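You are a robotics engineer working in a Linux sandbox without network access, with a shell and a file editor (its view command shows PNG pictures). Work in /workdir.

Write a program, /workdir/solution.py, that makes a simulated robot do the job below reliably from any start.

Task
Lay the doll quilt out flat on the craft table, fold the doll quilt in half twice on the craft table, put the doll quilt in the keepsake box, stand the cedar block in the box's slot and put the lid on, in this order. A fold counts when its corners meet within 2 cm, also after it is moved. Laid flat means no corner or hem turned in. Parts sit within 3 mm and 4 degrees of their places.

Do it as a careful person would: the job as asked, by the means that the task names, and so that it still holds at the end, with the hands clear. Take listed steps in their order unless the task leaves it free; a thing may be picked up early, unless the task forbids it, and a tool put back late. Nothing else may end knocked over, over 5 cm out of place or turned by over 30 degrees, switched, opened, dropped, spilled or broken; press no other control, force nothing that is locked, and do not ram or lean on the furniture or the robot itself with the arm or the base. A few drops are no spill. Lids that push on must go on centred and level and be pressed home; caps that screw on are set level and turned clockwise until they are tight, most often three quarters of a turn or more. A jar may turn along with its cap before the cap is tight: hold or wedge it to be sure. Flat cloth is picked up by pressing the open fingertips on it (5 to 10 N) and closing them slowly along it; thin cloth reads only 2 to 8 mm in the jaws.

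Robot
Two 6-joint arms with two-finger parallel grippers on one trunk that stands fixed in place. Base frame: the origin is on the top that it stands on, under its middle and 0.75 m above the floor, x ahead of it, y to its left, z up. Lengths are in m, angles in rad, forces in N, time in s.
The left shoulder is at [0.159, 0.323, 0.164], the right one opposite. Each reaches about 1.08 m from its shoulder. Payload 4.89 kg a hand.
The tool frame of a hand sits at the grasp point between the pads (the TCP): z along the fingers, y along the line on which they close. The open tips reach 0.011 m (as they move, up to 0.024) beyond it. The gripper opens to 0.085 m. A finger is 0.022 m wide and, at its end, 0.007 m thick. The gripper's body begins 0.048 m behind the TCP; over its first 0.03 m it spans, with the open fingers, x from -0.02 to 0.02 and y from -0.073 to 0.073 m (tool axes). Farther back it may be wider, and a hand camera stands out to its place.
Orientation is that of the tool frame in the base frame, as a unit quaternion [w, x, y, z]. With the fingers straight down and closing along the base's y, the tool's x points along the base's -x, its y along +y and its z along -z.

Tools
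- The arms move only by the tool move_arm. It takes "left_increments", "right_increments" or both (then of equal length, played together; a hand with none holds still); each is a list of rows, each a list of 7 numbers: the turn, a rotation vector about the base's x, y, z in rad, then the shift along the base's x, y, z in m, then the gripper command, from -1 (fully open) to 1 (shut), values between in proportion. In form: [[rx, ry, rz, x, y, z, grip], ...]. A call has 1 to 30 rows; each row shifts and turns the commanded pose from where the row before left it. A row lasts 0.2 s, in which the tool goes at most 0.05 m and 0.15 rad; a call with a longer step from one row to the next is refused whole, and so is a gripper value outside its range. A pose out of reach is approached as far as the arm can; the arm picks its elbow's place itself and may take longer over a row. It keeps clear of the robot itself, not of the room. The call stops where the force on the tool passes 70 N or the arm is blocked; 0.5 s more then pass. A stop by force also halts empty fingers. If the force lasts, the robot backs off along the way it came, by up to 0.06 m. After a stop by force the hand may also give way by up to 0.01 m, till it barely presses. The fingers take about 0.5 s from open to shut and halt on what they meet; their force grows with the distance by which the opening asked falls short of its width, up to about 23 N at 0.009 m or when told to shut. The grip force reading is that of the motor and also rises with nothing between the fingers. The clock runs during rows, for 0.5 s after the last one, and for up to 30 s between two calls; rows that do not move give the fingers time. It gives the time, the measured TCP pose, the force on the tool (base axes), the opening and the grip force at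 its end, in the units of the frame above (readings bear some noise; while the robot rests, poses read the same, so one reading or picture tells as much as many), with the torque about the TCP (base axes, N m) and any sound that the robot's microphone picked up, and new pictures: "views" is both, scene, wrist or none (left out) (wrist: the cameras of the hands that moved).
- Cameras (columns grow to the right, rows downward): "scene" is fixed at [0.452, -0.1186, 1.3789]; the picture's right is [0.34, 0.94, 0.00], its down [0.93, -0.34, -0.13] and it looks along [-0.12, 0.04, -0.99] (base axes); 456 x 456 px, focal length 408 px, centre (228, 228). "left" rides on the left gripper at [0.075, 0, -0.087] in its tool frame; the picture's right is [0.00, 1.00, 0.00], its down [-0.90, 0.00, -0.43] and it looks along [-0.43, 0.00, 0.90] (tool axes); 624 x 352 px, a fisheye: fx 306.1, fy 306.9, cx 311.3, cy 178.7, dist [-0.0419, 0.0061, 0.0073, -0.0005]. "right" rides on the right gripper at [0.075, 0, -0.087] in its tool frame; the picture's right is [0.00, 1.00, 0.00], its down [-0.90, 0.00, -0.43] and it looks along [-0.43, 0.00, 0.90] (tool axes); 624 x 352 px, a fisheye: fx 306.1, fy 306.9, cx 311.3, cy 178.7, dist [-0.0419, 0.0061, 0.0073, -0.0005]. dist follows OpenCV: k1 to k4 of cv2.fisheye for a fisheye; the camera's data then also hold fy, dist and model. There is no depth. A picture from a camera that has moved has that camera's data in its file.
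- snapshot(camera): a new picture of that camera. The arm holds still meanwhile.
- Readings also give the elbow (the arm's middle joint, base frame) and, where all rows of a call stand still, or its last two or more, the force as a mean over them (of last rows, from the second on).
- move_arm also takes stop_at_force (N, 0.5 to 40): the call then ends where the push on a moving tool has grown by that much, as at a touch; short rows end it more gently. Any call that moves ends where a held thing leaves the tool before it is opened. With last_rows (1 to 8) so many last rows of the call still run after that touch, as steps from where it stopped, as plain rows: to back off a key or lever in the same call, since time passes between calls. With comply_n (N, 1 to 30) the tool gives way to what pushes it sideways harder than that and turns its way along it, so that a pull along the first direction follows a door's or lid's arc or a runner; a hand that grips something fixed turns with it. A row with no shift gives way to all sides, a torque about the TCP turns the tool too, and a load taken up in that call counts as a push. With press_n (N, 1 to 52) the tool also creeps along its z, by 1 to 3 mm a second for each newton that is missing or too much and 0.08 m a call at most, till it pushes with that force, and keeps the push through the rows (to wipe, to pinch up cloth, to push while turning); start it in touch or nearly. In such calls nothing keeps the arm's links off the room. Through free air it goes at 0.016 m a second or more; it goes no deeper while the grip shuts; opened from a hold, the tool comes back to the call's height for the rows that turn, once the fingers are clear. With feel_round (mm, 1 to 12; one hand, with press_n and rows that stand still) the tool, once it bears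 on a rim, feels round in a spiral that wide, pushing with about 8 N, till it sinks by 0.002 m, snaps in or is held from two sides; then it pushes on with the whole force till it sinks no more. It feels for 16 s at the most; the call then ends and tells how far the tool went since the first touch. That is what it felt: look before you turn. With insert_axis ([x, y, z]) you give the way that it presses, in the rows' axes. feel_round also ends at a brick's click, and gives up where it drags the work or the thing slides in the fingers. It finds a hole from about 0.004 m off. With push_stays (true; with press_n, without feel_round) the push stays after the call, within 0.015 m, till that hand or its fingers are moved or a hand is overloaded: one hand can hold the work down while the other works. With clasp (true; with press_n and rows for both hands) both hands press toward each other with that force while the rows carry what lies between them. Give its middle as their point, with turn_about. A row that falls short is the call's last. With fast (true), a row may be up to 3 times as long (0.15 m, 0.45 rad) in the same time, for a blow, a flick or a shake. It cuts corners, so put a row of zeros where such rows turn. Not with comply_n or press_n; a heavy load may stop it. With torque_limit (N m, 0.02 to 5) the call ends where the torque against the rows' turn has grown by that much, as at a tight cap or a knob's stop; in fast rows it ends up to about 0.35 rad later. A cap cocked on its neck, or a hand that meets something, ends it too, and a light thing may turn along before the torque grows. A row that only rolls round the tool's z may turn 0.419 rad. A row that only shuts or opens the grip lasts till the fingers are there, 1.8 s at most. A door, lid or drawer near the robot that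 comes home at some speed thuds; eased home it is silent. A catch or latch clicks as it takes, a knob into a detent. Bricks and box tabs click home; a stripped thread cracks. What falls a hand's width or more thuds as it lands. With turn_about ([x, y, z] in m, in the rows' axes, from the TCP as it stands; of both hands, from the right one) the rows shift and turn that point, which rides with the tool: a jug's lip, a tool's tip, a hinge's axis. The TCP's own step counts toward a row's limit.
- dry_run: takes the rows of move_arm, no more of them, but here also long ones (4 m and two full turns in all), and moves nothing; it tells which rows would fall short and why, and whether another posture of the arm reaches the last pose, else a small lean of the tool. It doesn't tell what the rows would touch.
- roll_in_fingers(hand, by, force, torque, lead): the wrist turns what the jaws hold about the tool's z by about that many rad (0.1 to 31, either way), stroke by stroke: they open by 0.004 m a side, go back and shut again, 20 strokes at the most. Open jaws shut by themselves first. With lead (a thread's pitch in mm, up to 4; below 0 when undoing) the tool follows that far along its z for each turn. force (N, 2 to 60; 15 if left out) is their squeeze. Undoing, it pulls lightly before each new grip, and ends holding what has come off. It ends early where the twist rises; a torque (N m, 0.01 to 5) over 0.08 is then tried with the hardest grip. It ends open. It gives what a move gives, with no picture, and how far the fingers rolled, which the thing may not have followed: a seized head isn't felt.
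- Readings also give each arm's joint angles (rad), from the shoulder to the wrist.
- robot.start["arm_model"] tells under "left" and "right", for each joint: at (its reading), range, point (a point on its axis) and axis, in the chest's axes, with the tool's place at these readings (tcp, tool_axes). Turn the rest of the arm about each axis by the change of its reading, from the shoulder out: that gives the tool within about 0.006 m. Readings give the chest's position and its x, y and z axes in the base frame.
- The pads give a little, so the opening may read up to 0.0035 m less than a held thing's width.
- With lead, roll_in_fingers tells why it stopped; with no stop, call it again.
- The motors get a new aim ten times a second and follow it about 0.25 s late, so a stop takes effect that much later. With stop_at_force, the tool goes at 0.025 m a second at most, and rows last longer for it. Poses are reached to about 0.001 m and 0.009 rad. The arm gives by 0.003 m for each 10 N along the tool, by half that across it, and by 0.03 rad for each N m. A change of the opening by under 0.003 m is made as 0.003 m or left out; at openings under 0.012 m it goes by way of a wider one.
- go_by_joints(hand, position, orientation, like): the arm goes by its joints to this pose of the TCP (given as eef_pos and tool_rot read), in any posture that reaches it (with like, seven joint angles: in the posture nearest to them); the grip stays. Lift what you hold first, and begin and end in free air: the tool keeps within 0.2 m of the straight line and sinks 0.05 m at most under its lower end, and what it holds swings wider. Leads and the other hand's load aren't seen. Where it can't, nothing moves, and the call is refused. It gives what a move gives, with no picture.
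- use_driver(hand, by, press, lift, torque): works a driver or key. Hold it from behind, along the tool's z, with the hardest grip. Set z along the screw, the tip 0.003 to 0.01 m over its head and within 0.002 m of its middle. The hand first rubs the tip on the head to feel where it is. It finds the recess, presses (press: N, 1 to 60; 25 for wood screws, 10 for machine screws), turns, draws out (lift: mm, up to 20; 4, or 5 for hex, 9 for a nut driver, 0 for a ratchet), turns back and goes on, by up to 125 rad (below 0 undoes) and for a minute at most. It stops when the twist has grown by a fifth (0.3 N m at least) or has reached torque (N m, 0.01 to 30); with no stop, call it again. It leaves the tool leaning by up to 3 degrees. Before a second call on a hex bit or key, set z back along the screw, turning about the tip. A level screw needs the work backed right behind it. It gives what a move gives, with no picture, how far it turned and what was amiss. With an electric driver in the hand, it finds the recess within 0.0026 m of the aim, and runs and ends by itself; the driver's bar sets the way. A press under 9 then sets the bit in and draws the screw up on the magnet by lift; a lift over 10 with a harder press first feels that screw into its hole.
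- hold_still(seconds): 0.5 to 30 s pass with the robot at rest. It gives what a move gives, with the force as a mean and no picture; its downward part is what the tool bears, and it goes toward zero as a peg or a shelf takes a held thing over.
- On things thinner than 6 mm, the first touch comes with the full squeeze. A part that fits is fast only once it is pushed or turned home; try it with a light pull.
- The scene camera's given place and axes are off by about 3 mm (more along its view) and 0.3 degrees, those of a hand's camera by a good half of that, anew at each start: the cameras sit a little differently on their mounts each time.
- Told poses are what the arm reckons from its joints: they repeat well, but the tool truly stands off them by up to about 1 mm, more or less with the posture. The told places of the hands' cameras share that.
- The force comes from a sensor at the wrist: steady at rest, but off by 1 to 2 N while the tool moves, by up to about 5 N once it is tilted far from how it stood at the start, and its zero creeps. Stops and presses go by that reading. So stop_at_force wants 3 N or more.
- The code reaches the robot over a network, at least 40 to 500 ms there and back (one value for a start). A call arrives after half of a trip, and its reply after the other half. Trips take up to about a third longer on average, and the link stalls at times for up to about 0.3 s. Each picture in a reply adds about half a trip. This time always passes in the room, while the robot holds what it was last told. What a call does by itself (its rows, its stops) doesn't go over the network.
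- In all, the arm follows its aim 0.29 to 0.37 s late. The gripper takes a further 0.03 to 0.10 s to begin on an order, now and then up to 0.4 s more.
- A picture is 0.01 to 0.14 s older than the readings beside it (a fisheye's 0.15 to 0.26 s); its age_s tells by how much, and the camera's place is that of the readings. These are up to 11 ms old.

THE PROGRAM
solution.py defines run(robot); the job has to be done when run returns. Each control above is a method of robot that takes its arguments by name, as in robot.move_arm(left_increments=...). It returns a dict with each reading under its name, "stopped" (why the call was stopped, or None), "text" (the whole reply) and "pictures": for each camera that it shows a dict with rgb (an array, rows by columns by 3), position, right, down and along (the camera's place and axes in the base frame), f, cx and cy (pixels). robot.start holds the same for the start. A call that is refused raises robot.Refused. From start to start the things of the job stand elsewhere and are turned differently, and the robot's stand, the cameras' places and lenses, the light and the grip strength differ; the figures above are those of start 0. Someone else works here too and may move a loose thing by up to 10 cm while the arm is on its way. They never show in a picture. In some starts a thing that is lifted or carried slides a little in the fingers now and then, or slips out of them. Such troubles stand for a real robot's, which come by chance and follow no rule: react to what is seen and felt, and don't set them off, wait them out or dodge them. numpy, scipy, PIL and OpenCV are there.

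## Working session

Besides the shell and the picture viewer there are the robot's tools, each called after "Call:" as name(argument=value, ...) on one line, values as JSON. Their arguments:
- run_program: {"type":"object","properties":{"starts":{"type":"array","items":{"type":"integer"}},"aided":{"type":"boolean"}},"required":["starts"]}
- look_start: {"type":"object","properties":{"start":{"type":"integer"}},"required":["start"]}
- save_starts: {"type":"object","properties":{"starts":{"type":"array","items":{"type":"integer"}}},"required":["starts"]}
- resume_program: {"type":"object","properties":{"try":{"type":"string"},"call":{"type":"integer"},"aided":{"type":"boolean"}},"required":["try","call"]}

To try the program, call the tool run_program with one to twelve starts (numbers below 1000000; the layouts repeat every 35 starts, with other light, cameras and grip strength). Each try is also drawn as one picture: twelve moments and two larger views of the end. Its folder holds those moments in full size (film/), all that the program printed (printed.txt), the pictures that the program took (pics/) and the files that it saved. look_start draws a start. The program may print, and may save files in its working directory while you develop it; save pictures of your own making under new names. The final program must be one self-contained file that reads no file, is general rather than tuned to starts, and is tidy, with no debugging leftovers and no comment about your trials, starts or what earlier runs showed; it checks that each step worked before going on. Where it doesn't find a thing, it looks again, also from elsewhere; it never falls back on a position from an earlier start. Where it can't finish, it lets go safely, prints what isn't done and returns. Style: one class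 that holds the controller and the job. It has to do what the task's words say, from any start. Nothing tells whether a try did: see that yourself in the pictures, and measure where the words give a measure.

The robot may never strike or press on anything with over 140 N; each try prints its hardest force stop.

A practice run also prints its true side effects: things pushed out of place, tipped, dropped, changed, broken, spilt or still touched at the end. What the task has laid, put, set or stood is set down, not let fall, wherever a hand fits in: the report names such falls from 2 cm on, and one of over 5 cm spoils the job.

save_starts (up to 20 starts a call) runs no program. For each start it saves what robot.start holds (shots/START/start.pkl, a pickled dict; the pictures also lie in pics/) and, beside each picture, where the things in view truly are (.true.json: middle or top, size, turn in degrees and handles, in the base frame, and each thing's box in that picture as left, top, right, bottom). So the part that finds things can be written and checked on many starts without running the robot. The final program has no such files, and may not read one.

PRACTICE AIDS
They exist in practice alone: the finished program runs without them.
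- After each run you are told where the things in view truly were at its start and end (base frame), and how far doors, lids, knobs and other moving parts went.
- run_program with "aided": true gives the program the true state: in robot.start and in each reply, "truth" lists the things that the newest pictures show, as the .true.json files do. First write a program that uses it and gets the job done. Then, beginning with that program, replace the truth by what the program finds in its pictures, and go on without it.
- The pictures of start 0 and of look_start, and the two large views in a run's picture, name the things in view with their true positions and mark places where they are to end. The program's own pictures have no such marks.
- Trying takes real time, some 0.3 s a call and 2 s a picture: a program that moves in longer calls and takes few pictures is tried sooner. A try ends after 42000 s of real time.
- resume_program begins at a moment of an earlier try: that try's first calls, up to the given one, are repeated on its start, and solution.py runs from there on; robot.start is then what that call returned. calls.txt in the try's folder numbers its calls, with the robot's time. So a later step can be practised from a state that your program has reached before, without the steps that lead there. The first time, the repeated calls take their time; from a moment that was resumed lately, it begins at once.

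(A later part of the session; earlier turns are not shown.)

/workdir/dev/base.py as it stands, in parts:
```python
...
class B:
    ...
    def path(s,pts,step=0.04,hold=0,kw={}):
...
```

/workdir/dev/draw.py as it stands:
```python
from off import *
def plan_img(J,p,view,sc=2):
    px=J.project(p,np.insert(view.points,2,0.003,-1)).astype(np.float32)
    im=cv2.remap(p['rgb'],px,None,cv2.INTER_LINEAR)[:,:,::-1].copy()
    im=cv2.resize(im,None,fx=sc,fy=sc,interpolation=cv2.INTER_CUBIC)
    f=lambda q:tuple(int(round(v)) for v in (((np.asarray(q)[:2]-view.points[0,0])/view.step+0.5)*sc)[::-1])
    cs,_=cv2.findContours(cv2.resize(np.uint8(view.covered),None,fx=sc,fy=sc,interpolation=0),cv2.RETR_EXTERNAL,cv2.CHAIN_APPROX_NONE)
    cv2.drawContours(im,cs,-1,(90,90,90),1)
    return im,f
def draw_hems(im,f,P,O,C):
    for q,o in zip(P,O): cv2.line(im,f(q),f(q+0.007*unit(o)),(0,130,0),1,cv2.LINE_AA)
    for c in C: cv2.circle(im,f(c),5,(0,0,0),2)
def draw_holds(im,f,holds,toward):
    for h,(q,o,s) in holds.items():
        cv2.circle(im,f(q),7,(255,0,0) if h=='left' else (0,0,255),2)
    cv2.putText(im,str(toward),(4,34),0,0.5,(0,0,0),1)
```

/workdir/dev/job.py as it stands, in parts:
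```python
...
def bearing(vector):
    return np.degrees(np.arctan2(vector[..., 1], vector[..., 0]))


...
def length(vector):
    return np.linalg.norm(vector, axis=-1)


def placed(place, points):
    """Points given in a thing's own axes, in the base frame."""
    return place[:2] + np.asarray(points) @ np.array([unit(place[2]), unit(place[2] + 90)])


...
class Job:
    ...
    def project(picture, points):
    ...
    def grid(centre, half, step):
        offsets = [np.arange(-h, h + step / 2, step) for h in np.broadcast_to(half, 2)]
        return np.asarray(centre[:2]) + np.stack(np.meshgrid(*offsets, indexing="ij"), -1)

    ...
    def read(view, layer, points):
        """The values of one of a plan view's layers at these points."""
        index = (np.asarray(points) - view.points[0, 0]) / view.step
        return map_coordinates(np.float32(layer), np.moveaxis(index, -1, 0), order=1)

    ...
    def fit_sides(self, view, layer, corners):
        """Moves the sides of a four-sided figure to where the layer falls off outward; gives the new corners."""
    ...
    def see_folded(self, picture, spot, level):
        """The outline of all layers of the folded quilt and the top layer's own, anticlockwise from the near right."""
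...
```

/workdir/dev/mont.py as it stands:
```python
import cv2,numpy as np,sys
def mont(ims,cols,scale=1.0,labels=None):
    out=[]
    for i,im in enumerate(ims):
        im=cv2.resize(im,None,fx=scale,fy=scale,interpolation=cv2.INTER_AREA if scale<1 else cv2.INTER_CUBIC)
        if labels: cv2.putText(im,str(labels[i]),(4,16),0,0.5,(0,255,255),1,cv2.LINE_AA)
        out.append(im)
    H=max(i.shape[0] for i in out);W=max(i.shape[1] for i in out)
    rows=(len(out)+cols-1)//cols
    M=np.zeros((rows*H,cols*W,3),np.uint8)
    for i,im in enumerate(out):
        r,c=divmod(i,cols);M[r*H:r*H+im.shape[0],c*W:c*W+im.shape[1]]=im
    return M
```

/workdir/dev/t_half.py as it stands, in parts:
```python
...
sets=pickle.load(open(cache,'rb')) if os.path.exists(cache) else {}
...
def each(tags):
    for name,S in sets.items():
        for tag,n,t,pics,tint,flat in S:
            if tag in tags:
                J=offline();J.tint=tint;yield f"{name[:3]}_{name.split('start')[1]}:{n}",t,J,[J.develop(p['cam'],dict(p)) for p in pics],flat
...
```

```bash
cd /workdir && cat dev/harness.py dev/off.py dev/surveys.py dev/corner.py && for r in runs/098_*; do echo $r $(grep -c '^laid' $r/log.txt); done
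```

```text
import sys,pickle,time;sys.path.insert(0,'/workdir/dev')
from job import *
import job
np.set_printoptions(precision=3,suppress=True,linewidth=200)
def variant():
    f='/workdir/dev/counter';n=int(open(f).read());open(f,'w').write(str(n+1));return n
class Spy:
    def __init__(s,r): s.r=r;s.start=r.start;s.Refused=r.Refused;s.truth={};s.n=0;s.tag='';s.log=open('log.txt','w')
    def note(s,*a): print(*a,file=s.log,flush=True)
    def quilt(s):
        q=s.truth.get('doll quilt')
        return q and (q['lies_open'],q['top_z'])
    def keep(s,o): pickle.dump(o,open(f'k{s.n:02d}.pkl','wb'))
    def __getattr__(s,name):
        def f(**k):
            o=getattr(s.r,name)(**k)
            for t in o.get('truth') or []:
                if 'centre' in t: s.truth[t['name']]=t
            if name=='snapshot':
                s.n+=1;pickle.dump(o,open(f'p{s.n:02d}_{s.tag}.pkl','wb'))
            for l in o['text'].split('\n'):
                if 'reach' in l or 'sound' in l or 'heard' in l: s.note('   !',s.n,s.tag,l[:160])
            if o.get('stopped') and 'as was asked' not in o['stopped']: s.note('   stopped',s.n,s.tag,o['stopped'][:120])
            return o
        return f
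def err(J,name,place,period=180):
    t=J.robot.truth.get(name)
    return t and np.round([*(place[:2]-t['centre'][:2])*1000,wrap(place[2]-t['yaw'],period)],1)
def st(J,h): return f"{h[0]} {J.pose(h)} f{J.state[h+'_wrist_force']} t{J.state[h+'_torque']} w{J.opening(h)}"

def guarded(f):
    import traceback
    def run(robot):
        try: f(robot)
        except Exception as e: print('EXC',repr(e)[:150],[f'{x.name}:{x.lineno}' for x in traceback.extract_tb(e.__traceback__)][-5:])
    return run
def clear_quilt(J):
    c=J.robot.truth['doll quilt']['centre'];J.travel({'right':[c[0],c[1],0.07,90,0,0]},jaw=OPEN);J.touch('right',0.045,6);J.grip(['right'],0)
    J.try_move({'right':[[c[0],c[1],0.12,90,0,0],[0.25,-0.05,0.12,90,0,0],[0.2,-0.1,0.06,90,0,0]]});J.grip(['right'],OPEN);J.park('right')
def spread(R):
    c=np.array(R.truth['doll quilt']['own_corners']);return round(length(c[:,None]-c).max()*1000),np.round((c-c.mean(0))*1000).astype(int).tolist(),R.quilt()
def pairs(R):
    c=np.array(R.truth['doll quilt']['own_corners']);c=c[np.argsort(c[:,0])];return np.round((c[::2]-c[1::2])*1000).astype(int).tolist(),R.quilt()
import sys,glob,pickle,os
sys.path.insert(0,'/workdir/dev')
from harness import *
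from mont import mont
def offline():
    J=Job.__new__(Job);J.tint={};J.random=np.random.default_rng(0);J.box=BOX_ASIDE;J.edge=0.735;return J
def load(run,J=None):
    J=J or offline();out={}
    for f in sorted(glob.glob(f'/workdir/runs/{run}/p*.pkl')):
        o=pickle.load(open(f,'rb'));c,p=next(iter(o['pictures'].items()))
        if c=='scene': continue
        p=J.develop(c,dict(p));p['truth']={t['name']:t for t in o.get('truth') or [] if 'centre' in t};p['tag']=os.path.basename(f)[:-4];p['cam']=c
        out[int(os.path.basename(f)[1:].split('_')[0])]=p
    return J,out
import sys;sys.path.insert(0,'/workdir/dev')
from draw import *
import re
# surveys.py RUN cols scale [starts]
runs=sorted(glob.glob(f'/workdir/runs/{sys.argv[1]}_*'),key=lambda d:int(re.search(r'start(\d+)',d).group(1)))
if len(sys.argv)>4: runs=[r for r in runs if r.split('start')[1] in sys.argv[4].split(',')]
cols=int(sys.argv[2]);ims=[];lab=[]
for run in runs:
    J,P=load(os.path.basename(run));k=0
    for n,p in P.items():
        if 'survey' not in p['tag']: continue
        v=J.see_quilt(p,WORK,(0.29,0.25),0.002);im,f=plan_img(J,p,v,float(sys.argv[3]));draw_hems(im,f,v.hem,v.outward,v.corners)
        if os.path.exists(f'{run}/k{n:02d}.pkl'): draw_holds(im,f,*pickle.load(open(f'{run}/k{n:02d}.pkl','rb')))
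        q=p['truth'].get('doll quilt')
        if q:
            for c in q['own_corners']: cv2.drawMarker(im,f(c),(255,0,255),cv2.MARKER_CROSS,8)
        ims.append(im);lab.append(f"{run.split('start')[1]}:{n} {q and q['lies_open']} {'FLAT' if J.flat_corners(v) is not None else ''}");k+=1
    while len(runs)>1 and len(ims)%cols and os.environ.get('PAD'): ims.append(0*ims[0]);lab.append('')
cv2.imwrite('/workdir/viz/a.png',mont(ims,cols,1,lab))
import sys;sys.path.insert(0,'/workdir/dev')
from off import *
# corner.py RUN_start:cornerindex ...  crops round one true corner in every picture that sees it
ims=[];lab=[]
for a in sys.argv[1:]:
    run,n0,xy=a.split(':');J,P=load(run.replace('_','_start'));lo,hi=map(int,n0.split('-'))
    c=np.array(P[hi]['truth']['doll quilt']['own_corners']);k=((c[:,:2]-c[:,:2].mean(0))@[{'f':1,'n':-1}[xy[0]],{'l':1,'r':-1}[xy[1]]]).argmax()
    for n in range(lo,hi+1):
        p=P[n];q=p['truth'].get('doll quilt')
        if not q: continue
        c=np.array(q['own_corners'][k]);d=length(p['position']-c)
        if p['position'][2]<0.3 and d>0.27: continue
        g=J.grid(c,0.06,0.0007);px=J.project(p,np.insert(g,2,0.003,-1)).astype(np.float32)
        im=cv2.remap(p['rgb'][...,::-1].copy(),px,None,cv2.INTER_CUBIC);cv2.circle(im,(86,86),2,(0,255,0),-1)
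        ims.append(im);lab.append(f"{run[4:]}:{n} z{c[2]*1000:.0f} t{q['top_z']*1000:.0f}")
cv2.imwrite('/workdir/viz/a.png',mont(ims,9,1,lab))
runs/098_start110 16
runs/098_start46 9
runs/098_start47 3
runs/098_start48 4
runs/098_start49 3
runs/098_start50 9
runs/098_start51 2
runs/098_start52 10
runs/098_start53 3
runs/098_start54 5
runs/098_start55 4
runs/098_start76 1
```

```bash
cd /workdir && python dev/surveys.py 098 10 0.55 46 52 110 && grep -E '^laid|^smoothed|pinched|spread' runs/098_start110/log.txt | cut -c1-200 | head -70
```

```text
  pinched {'right': 0.0024}
  spread 0.12
laid 8 168.4 (0.47, 0.032) corners 2
  pinched {'left': 0.0024, 'right': 0.0024}
  spread 0.14410281052082224
laid 11 239.6 (0.72, 0.036) corners 2
  pinched {'left': 0.0024, 'right': 0.0028}
  spread 0.2640009280286719
laid 14 322.6 (0.65, 0.03) corners 1
  top pinched {'left': 0.0028, 'right': 0.002}
  spread 0.2912000171703292
laid 15 385.2 (0.88, 0.019) corners 1
  pinched {'left': 0.0028, 'right': 0.0028}
  spread 0.29020006891797945
laid 18 459.6 (0.87, 0.021) corners 0
  pinched {'left': 0.0004, 'right': 0.0032}
  pinched {'left': 0.0036}
  spread 0.27580407901262083
laid 22 568.1 (0.55, 0.053) corners 1
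  pinched {'left': 0.0028, 'right': 0.0028}
  spread 0.3060002614377968
laid 25 640.6 (0.97, 0.016) corners 2
  top pinched {'left': 0.002, 'right': 0.0024}
  spread 0.3249000615573965
laid 27 712.4 (0.9, 0.023) corners 3
  pinched {'left': 0.0024, 'right': 0.0032}
  spread 0.3277000152578574
laid 30 784.2 (0.97, 0.019) corners 1
  pinched {'left': 0.012, 'right': 0.0024}
  pinched {'left': 0.0028}
  spread 0.28140063965812157
laid 35 896.5 (0.98, 0.017) corners 3
smoothed 37 937.9 (0.99, 0.015) corners 3 flat False
  pinched {'left': 0.0024, 'right': 0.0024}
  spread 0.32970001516530145
laid 40 1007.8 (0.97, 0.02) corners 1
  top pinched {'left': 0.0024, 'right': 0.0}
laid 41 1054.3 (0.98, 0.031) corners 3
smoothed 42 1084.6 (1.0, 0.014) corners 3 flat False
  pinched {'left': 0.0024, 'right': 0.0024}
  spread 0.3241002468373019
laid 45 1154.7 (0.98, 0.02) corners 1
  pinched {'left': 0.0112, 'right': 0.0024}
  pinched {'left': 0.0028}
  spread 0.28900062283669914
laid 50 1257.1 (0.96, 0.019) corners 3
smoothed 53 1309.3 (0.98, 0.013) corners 3 flat False
  pinched {'left': 0.0024, 'right': 0.0024}
  spread 0.3052004095672219
laid 56 1385.9 (0.98, 0.02) corners 1
  top pinched {'left': 0.0024, 'right': 0.0024}
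  spread 0.29350061328726385
laid 58 1455.9 (0.96, 0.016) corners 3
smoothed 61 1508.4 (0.99, 0.014) corners 2 flat False
```

```bash
cd /workdir && python dev/surveys.py 098 9 0.75 46,110
```

```text
(no output)
```

View /workdir/viz/a.png

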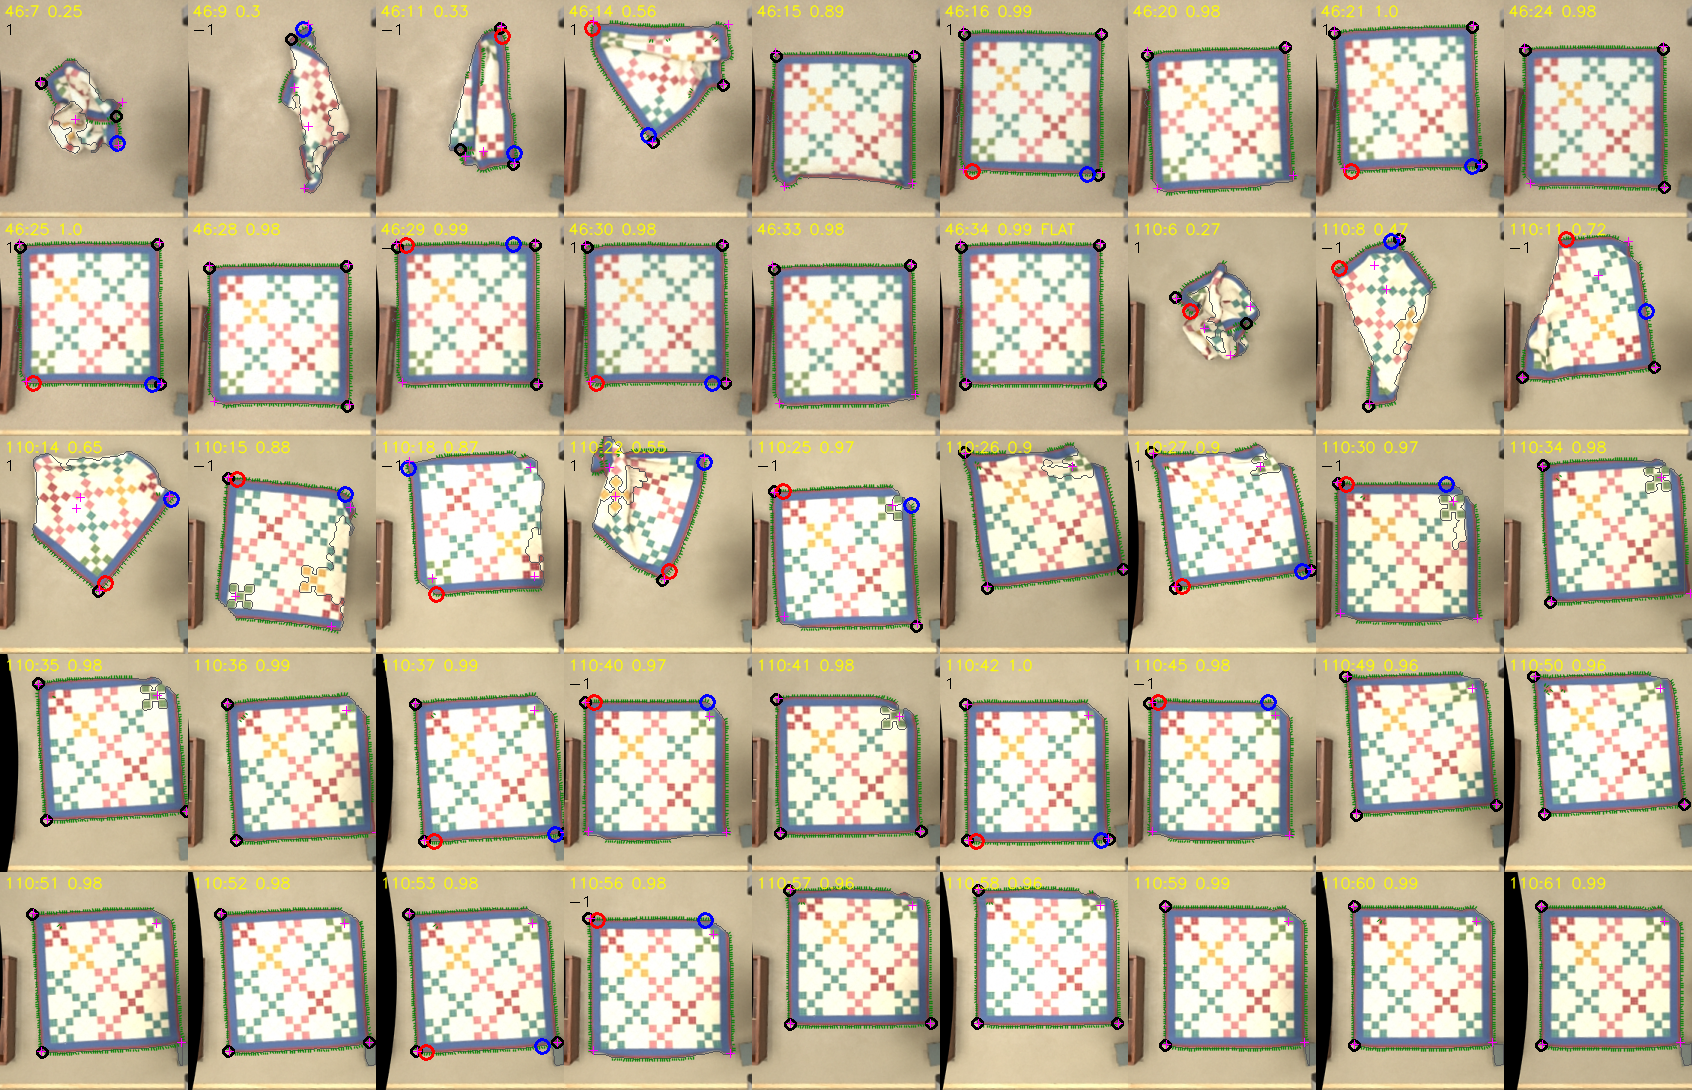

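```bash
cd /workdir && for r in runs/098_*; do echo "== $r"; grep -E '^FOLD|^FAILED' $r/log.txt | sed -E 's/fit \[\[.*\]\] corners/c/' | cut -c1-190; grep -A12 '^  across' $r/log.txt | grep -E 'pinched|across|spread' | tr '\n' ' ' | cut -c1-200; echo; done
```

```text
== runs/098_start110
FAILED 61 1508.4 the quilt could not be laid flat

== runs/098_start46
FOLD half 38 886.3 true 19 excess [ 8. -0.] bare 8 whole 0.92 c [[633, 110, 1], [257, 111, 1], [252, 115, 2], [618, 109, 12]]
FOLD quarter 51 973.6 true 16 excess [5. 4.] bare 6 whole 0.92 c [[0, 0, 1], [-6, 4, 3], [-7, -3, 3], [-5, 7, 15]]
FOLD boxed 63 1040.7 true 16 excess [10. 13.] bare 9 whole 0.88 c [[0, 0, 7], [-6, 1, 9], [-8, -2, 9], [-4, 8, 20]]
FAILED 63 1040.7 the quilt's corners do not meet
  across 90.24721409870035   top pinched {'left': 0.0026, 'right': 0.0026}   spread 0.34020177836101917   pinched {'right': 0.0029} 

== runs/098_start47
FOLD half 22 480.7 true 13 excess [14.  1.] bare 12 whole 0.92 c [[618, 113, 1], [253, 109, 2], [260, 113, 3], [629, 107, 3]]
FOLD quarter 35 585.0 true 131 excess [-0.  4.] bare 18 whole 0.00 c [[0, 0, 2], [7, 3, 3], [6, -4, 5], [117, -49, 36]]
FAILED 35 585.0 the quilt's corners do not meet
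  across 90.19469197284829   top pinched {'left': 0.0029, 'right': 0.0025}   spread 0.3393037724517663   pinched {'right': 0.004} 

== runs/098_start48
FOLD half 24 597.3 true 9 excess [6. 2.] bare 5 whole 0.93 c [[625, 114, 1], [253, 111, 1], [630, 107, 1], [254, 113, 2]]
FOLD quarter 37 704.8 true 12 excess [2. 3.] bare 10 whole 0.91 c [[0, 0, 1], [1, 1, 2], [3, -4, 4], [4, -1, 12]]
FOLD boxed 49 787.3 true 12 excess [7. 6.] bare 8 whole 0.90 c [[0, 0, 7], [5, 6, 7], [-1, -1, 9], [0, -1, 16]]
  across 89.63194350325702   top pinched {'left': 0.0025, 'right': 0.0025}   spread 0.3400047646724969   pinched {'right': 0.0036} 

== runs/098_start49
FOLD half 19 370.1 true 9 excess [11.  1.] bare 8 whole 0.92 c [[253, 113, 1], [624, 114, 1], [631, 110, 1], [256, 105, 1]]
FOLD quarter 32 461.1 true 9 excess [ 5. -0.] bare 7 whole 0.91 c [[0, 0, 1], [-4, 8, 3], [-4, 3, 5], [-2, 7, 6]]
FOLD boxed 44 534.6 true 9 excess [8. 2.] bare 7 whole 0.91 c [[0, 0, 7], [-4, 3, 9], [-8, -2, 10], [-6, 2, 12]]
  across 89.09234513107303   top pinched {'left': 0.0023, 'right': 0.0023}   spread 0.33644999628473765   pinched {'right': 0.0023} 

== runs/098_start50
FOLD half 39 954.1 true 11 excess [15.  3.] bare 9 whole 0.92 c [[631, 111, 1], [259, 108, 1], [250, 115, 2], [620, 111, 4]]
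FOLD quarter 52 1052.3 true 11 excess [5. 5.] bare 8 whole 0.92 c [[0, 0, 1], [-9, 7, 2], [-6, 0, 6], [-3, 9, 7]]
FOLD boxed 64 1125.9 true 11 excess [5. 2.] bare 6 whole 0.92 c [[0, 0, 7], [-10, 3, 8], [-10, -2, 12], [-8, 3, 14]]
  across 89.61101669510329   top pinched {'left': 0.0024, 'right': 0.0024}   spread 0.3420122951006294   pinched {'right': 0.0024} 

== runs/098_start51
FOLD half 17 356.0 true 8 excess [23.  6.] bare 10 whole 0.90 c [[252, 113, 1], [253, 107, 1], [628, 111, 1], [622, 116, 1]]
FAILED 17 356.0 the quilt's corners do not meet
  across 90.064524378733   top pinched {'left': 0.0025, 'right': 0.0025}   spread 0.3428000583430522 

== runs/098_start52
FOLD half 42 972.9 true 9 excess [ 6. -1.] bare 7 whole 0.92 c [[254, 108, 1], [254, 113, 2], [625, 113, 3], [628, 105, 4]]
FOLD quarter 55 1060.4 true 16 excess [5. 1.] bare 11 whole 0.90 c [[0, 0, 1], [0, 8, 2], [-2, 4, 3], [-11, -4, 3]]
FOLD boxed 67 1130.7 true 22 excess [9. 2.] bare 8 whole 0.89 c [[0, 0, 7], [9, 3, 7], [20, 8, 7], [7, 6, 7]]
  across 89.9903663993398   top pinched {'left': 0.0024, 'right': 0.0024}   spread 0.33460037358018596   pinched {'right': 0.0024} 

== runs/098_start53
FOLD half 19 383.6 true 44 excess [13.  3.] bare 7 whole 0.94 c [[257, 107, 1], [286, 74, 1], [624, 114, 4], [627, 110, 5]]
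FOLD quarter 32 473.6 true 50 excess [1. 2.] bare 13 whole 0.93 c [[0, 0, 1], [34, -36, 1], [-1, -5, 11], [7, 1, 13]]
FOLD boxed 44 545.5 true 15 excess [4. 3.] bare 13 whole 0.90 c [[0, 0, 7], [-2, 3, 8], [-14, -2, 11], [-4, 5, 14]]
  across 89.35135902667595   top pinched {'left': 0.0025, 'right': 0.0025}   spread 0.34043384085604655   pinched {'right': 0.0025} 

== runs/098_start54
FOLD half 26 552.2 true 7 excess [17.  5.] bare 11 whole 0.93 c [[252, 108, 1], [621, 108, 1], [621, 112, 1], [249, 114, 2]]
FOLD quarter 39 644.2 true 15 excess [7. 6.] bare 13 whole 0.91 c [[0, 0, 1], [-3, 5, 2], [7, 7, 8], [-6, 0, 9]]
FOLD boxed 51 717.0 true 14 excess [6. 8.] bare 11 whole 0.91 c [[0, 0, 7], [-4, 3, 8], [6, 10, 14], [-6, 4, 14]]
  across 90.51208527271254   top pinched {'left': 0.0023, 'right': 0.0023}   spread 0.3413189857010594   pinched {'right': 0.0023} 

== runs/098_start55
FOLD half 23 455.2 true 11 excess [12.  1.] bare 10 whole 0.94 c [[253, 95, 1], [247, 104, 3], [623, 113, 6], [625, 112, 6]]
FOLD quarter 36 541.2 true 11 excess [6. 1.] bare 8 whole 0.93 c [[0, 0, 1], [-7, 7, 2], [-11, 2, 3], [-5, 6, 4]]
FOLD boxed 48 605.9 true 11 excess [8. 1.] bare 6 whole 0.91 c [[0, 0, 7], [-5, 2, 8], [-11, -1, 9], [-7, 4, 10]]
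  across 90.50476700992661   top pinched {'left': 0.0019, 'right': 0.0025}   spread 0.3418140576395301   pinched {'right': 0.0025} 

== runs/098_start76
FOLD half 15 313.5 true 26 excess [17.  1.] bare 18 whole 0.92 c [[638, 89, 1], [244, 108, 1], [264, 113, 3], [620, 107, 3]]
FAILED 15 313.5 the quilt's corners do not meet
  across 91.24569571055947   top pinched {'left': 0.0023, 'right': 0.002}   spread 0.3407658727044127 
```

```bash
cd /workdir && cat > dev/t_bias.py <<'E'
import sys;sys.path.insert(0,'/workdir/dev')
from t_half import *
A={'half':[], 'quarter':[], 'boxed':[]}
for name,S in sorted(sets.items()):
    if len(sys.argv)>1 and name[:3]<sys.argv[1]: continue
    order=None
    for tag,n,t,pics,tint,flat in S:
        if tag=='half' and flat:
            c=np.array(flat['own_corners'])[:,:2];c-=c.mean(0)
            order=[(c@d).argmax() for d in((-1,1),(1,1),(1,-1),(-1,-1))]
        if order is None: continue
        c=np.array(pics[0]['truth']['doll quilt']['own_corners'])[order]*1000
        d=np.r_[c[1]-c[0],c[2]-c[3]] if tag=='half' else (c[1:]-c[0]).ravel()
        A[tag].append((name[:3]+'_'+name.split('start')[1],t,d))
for tag,L in A.items():
    print(tag)
    if os.environ.get('V'):
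        for n,t,d in L: print('  ',n,t,np.round(d).astype(int).reshape(-1,3).tolist())
    D=np.array([d for n,t,d in L if t<28]);print(' n',len(D),'mean',np.round(D.mean(0),1).reshape(-1,3).tolist(),'sd',np.round(D.std(0),1).reshape(-1,3).tolist())
E
V=1 python dev/t_bias.py
```

```text
half
   092_0 6 [[0, 3, 1], [-4, 4, 0]]
   092_1 14 [[14, 3, 1], [11, -1, 5]]
   092_1 7 [[-2, 5, 0], [-2, 7, 0]]
   092_3 7 [[-5, -1, 1], [-6, 4, 1]]
   092_3 12 [[-1, 3, 12], [-6, 6, 0]]
   092_4 10 [[2, 6, 1], [4, 9, 0]]
   092_4 6 [[5, 3, 0], [5, 2, 1]]
   092_4 30 [[-12, 27, -4], [-7, -2, 3]]
   092_5 10 [[-6, 2, 0], [-7, 3, 7]]
   092_6 8 [[3, 1, 2], [4, 7, 2]]
   092_8 10 [[-1, 5, 7], [-8, 6, 0]]
   092_9 14 [[-4, 3, 1], [-12, 5, -4]]
   092_9 12 [[-4, 5, 6], [-10, 5, 5]]
   095_4 15 [[374, -3, -10], [368, 11, -11]]
   098_46 19 [[-5, 4, 1], [-15, -1, 11]]
   098_47 13 [[7, 4, 1], [11, -6, 2]]
   098_48 9 [[1, 2, 1], [-5, 7, 0]]
   098_49 9 [[-3, 8, 0], [-7, 4, 0]]
   098_50 11 [[-9, 7, 1], [-11, 0, 3]]
   098_51 8 [[-1, 6, 0], [-6, 5, 0]]
   098_52 9 [[0, 5, 1], [-3, 8, -1]]
   098_53 44 [[-29, 33, 0], [-3, 4, -1]]
   098_54 7 [[-3, 6, 1], [0, 4, 0]]
   098_55 11 [[-6, 9, 2], [-2, 1, 0]]
   098_76 26 [[20, 5, 2], [18, -18, -2]]
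 n 23 mean [[16.3, 4.0, 1.4], [13.8, 3.1, 0.8]] sd [[76.5, 2.7, 3.7], [75.9, 5.8, 4.0]]
quarter
   092_0 13 [[-1, 4, 1], [-11, -3, 5], [-3, 4, 4]]
   092_1 17 [[-4, 6, 2], [-13, -2, 1], [-2, 5, 12]]
   092_3 14 [[-5, -1, 1], [-9, -11, 2], [-4, -4, 3]]
   092_3 11 [[-1, 4, 9], [-8, -2, 8], [-3, 2, 10]]
   092_4 15 [[1, 6, 1], [-6, 0, 7], [6, 7, 12]]
   092_4 29 [[4, 5, 3], [-14, -14, 15], [1, 2, 16]]
   092_4 32 [[-19, 22, -2], [-29, 13, 3], [-22, 20, 9]]
   092_5 17 [[-6, 0, 1], [-17, 0, 3], [-12, 6, 3]]
   092_6 18 [[4, 1, 2], [-8, -9, 3], [8, -1, 6]]
   092_8 16 [[-2, 5, 5], [-3, 6, 7], [2, 10, 12]]
   092_9 10 [[-5, 4, 4], [-8, 2, 4], [-6, 6, 6]]
   098_46 16 [[-6, 4, 2], [-7, -3, 2], [-5, 7, 14]]
   098_47 131 [[7, 3, 1], [117, -49, 34], [6, -4, 3]]
   098_48 12 [[1, 1, 1], [3, -4, 3], [4, -1, 11]]
   098_49 9 [[-4, 8, 2], [-4, 3, 4], [-2, 7, 5]]
   098_50 11 [[-9, 7, 1], [-6, 0, 5], [-3, 9, 6]]
   098_52 16 [[-2, 4, 2], [-11, -4, 2], [0, 8, 1]]
   098_53 50 [[-34, 36, 0], [-35, 31, 10], [-27, 37, 12]]
   098_54 15 [[-3, 5, 1], [-6, 0, 8], [7, 7, 7]]
   098_55 11 [[-7, 7, 1], [-11, 2, 2], [-5, 6, 3]]
 n 16 mean [[-3.1, 4.1, 2.2], [-7.8, -1.6, 4.1], [-1.1, 4.9, 7.2]] sd [[3.3, 2.5, 2.1], [4.4, 4.1, 2.2], [5.2, 3.8, 3.9]]
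boxed
   092_0 13 [[-7, -5, 0], [-12, -4, 2], [-7, -4, 4]]
   092_1 17 [[-10, -2, 0], [-16, 0, 0], [-7, 1, 14]]
   092_3 78 [[-5, -1, 2], [-13, -8, 2], [64, -2, 15]]
   092_3 11 [[-3, 2, 5], [-7, 0, 8], [-4, 4, 10]]
   092_4 29 [[-17, 19, -2], [-24, 15, 0], [-20, 20, 7]]
   092_5 17 [[-3, 0, 1], [-17, 0, 2], [-13, 5, 2]]
   092_8 13 [[-3, 0, 5], [-11, -2, 6], [-8, 2, 10]]
   092_9 14 [[-5, 0, 2], [-12, 1, 3], [-11, 6, 6]]
   098_46 16 [[-6, 1, 2], [-8, -2, 2], [-4, 8, 13]]
   098_48 12 [[-5, -6, 0], [-6, -7, 2], [-5, -7, 9]]
   098_49 9 [[-4, 3, 2], [-8, -2, 3], [-6, 2, 5]]
   098_50 11 [[-10, 3, 1], [-10, -2, 5], [-8, 3, 7]]
   098_52 22 [[-11, -5, 0], [-20, -8, 0], [-13, -2, 0]]
   098_53 15 [[-2, 3, 1], [-14, -2, 4], [-4, 5, 7]]
   098_54 14 [[-4, 3, 1], [-6, 4, 7], [6, 10, 7]]
   098_55 11 [[-5, 2, 1], [-11, -1, 2], [-7, 4, 3]]
 n 14 mean [[-5.6, -0.1, 1.5], [-11.3, -1.8, 3.3], [-6.5, 2.6, 6.9]] sd [[2.8, 3.1, 1.6], [4.1, 3.0, 2.3], [4.5, 4.4, 3.9]]
```

```bash
cd /workdir && cat > dev/t_tip.py <<'E'
import sys;sys.path.insert(0,'/workdir/dev')
from t_half import *
ims=[];lab=[]
for name,t,J,pics,flat in each(['half']):
    vs=[J.see_folded(p,FOLDED,0) for p in pics];b=[]
    for v in vs:
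        f=J.fit_sides(v,v.contrast,v.outline);row=[]
        viv=np.maximum(v.red,v.blue)
        for k,a in((3,135),(2,45)):
            a=a+bearing(f[2]-f[3])
            g=J.grid((-0.015,0),(0.025,0.03),0.0005);m=J.read(v,v.red,placed(np.array([*f[k],a]),g))>0.5
            rows=np.where(m.any(1))[0];tip=rows.max()
            w=[np.ptp(np.where(m[tip-d:].any(0))[0])*0.5 for d in(6,12,20)]
            row.append([-g[tip,0,0]*1000,*w])
        b.append(row)
    c=np.array(pics[0]['truth']['doll quilt']['own_corners']);c=c[np.argsort(c[:,0])]
    b=np.mean(b,0)
    print(f"{name:12s} near",round(length(c[0]-c[1])*1000),np.round(c[:2,2]*1000),np.round(b[0],1),' far',round(length(c[2]-c[3])*1000),np.round(b[1],1))
    g=J.grid(f[3]+[0.03,-0.03],0.05,0.0006);p=pics[0];px=J.project(p,np.insert(g,2,0.003,-1)).astype(np.float32)
    ims.append(cv2.remap(p['rgb'][...,::-1].copy(),px,None,cv2.INTER_CUBIC));lab.append(f"{name} {round(length(c[0]-c[1])*1000)}")
cv2.imwrite('/workdir/viz/a.png',mont(ims,9,1,lab))
E
python dev/t_tip.py
```

```text
092_0:22     near 3 [1. 2.] [ 6.  13.  21.2 30. ]  far 6 [ 5.5 12.5 19.2 27.2]
092_1:25     near 14 [1. 2.] [10.7  8.2 16.2 26.8]  far 12 [ 3.5  9.2 15.  23.2]
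092_1:51     near 5 [1. 1.] [ 5.7 12.  20.2 29.8]  far 7 [ 5.5 12.8 20.8 29.8]
092_3:21     near 5 [2. 1.] [ 4.   8.5 14.8 23.5]  far 7 [ 6.5 15.8 21.2 29. ]
092_3:75     near 12 [13.  1.] [ 1.2  6.5 11.2 17.8]  far 8 [ 8.2 18.  24.5 33.8]
092_4:25     near 6 [1. 2.] [ 3.   9.5 15.8 23.8]  far 10 [ 3.5 11.2 18.5 26.8]
092_4:54     near 6 [7. 7.] [ 9.  12.5 17.8 28. ]  far 5 [ 5.5  8.8 15.  23.8]
092_4:91     near 30 [ 9. 13.] [ 8.5 22.8 30.2 37.8]  far 8 [ 8.   9.5 17.  27.8]
092_5:17     near 6 [1. 1.] [ 6.2 11.5 19.5 28.8]  far 10 [ 5.5 12.8 19.  27.5]
092_6:15     near 4 [1. 3.] [ 3.2 10.  16.5 24.5]  far 8 [ 2.7  8.2 14.2 22. ]
092_8:23     near 9 [8. 1.] [ 5.2  8.2 13.5 20.5]  far 10 [ 5.  16.2 21.8 29.8]
092_9:21     near 5 [2. 1.] [ 5.   8.5 14.2 22.8]  far 14 [ 5.5  7.2 17.5 23.5]
092_9:55     near 9 [7. 1.] [ 2.7  7.  11.5 18. ]  far 12 [ 7.  18.  24.  31.5]
095_4:10     near 15 [14. 15.] [ 1.   9.5 16.5 24.8]  far 9 [ 8.5  9.5 18.2 29. ]
098_46:38    near 6 [2. 1.] [ 5.  10.  16.2 24.5]  far 19 [ 5.7  9.8 17.  25. ]
098_47:22    near 8 [2. 3.] [ 5.  13.5 20.5 29.2]  far 13 [ 6.7  8.2 22.8 30.8]
098_48:24    near 2 [1. 2.] [ 5.5  9.8 16.5 26. ]  far 9 [ 6.7 16.  22.2 30.8]
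098_49:19    near 9 [1. 1.] [ 4.   9.5 16.2 24.5]  far 8 [ 4.2 13.8 19.5 27.2]
098_50:39    near 11 [2. 1.] [ 4.2 10.2 17.  25.5]  far 11 [ 4.5  8.5 16.  24.8]
098_51:17    near 6 [1. 1.] [ 5.2  8.8 15.8 24.2]  far 8 [ 6.  14.  18.8 26. ]
098_52:42    near 5 [2. 1.] [ 6.7 10.  18.2 28. ]  far 9 [ 5.2 12.5 19.5 27.5]
098_53:19    near 44 [1. 1.] [15.2 30.2 39.2 49.8]  far 5 [ 3.7 11.  18.  26. ]
098_54:26    near 7 [2. 1.] [ 4.   9.5 15.8 24. ]  far 4 [ 9.2 17.8 26.2 33.8]
098_55:23    near 11 [3. 1.] [ 1.7  9.  14.5 22.2]  far 2 [ 4.5  9.2 15.8 23.8]
098_76:15    near 21 [1. 3.] [ 5.5  9.  14.8 29.5]  far 26 [18.  33.8 39.5 46.8]
```

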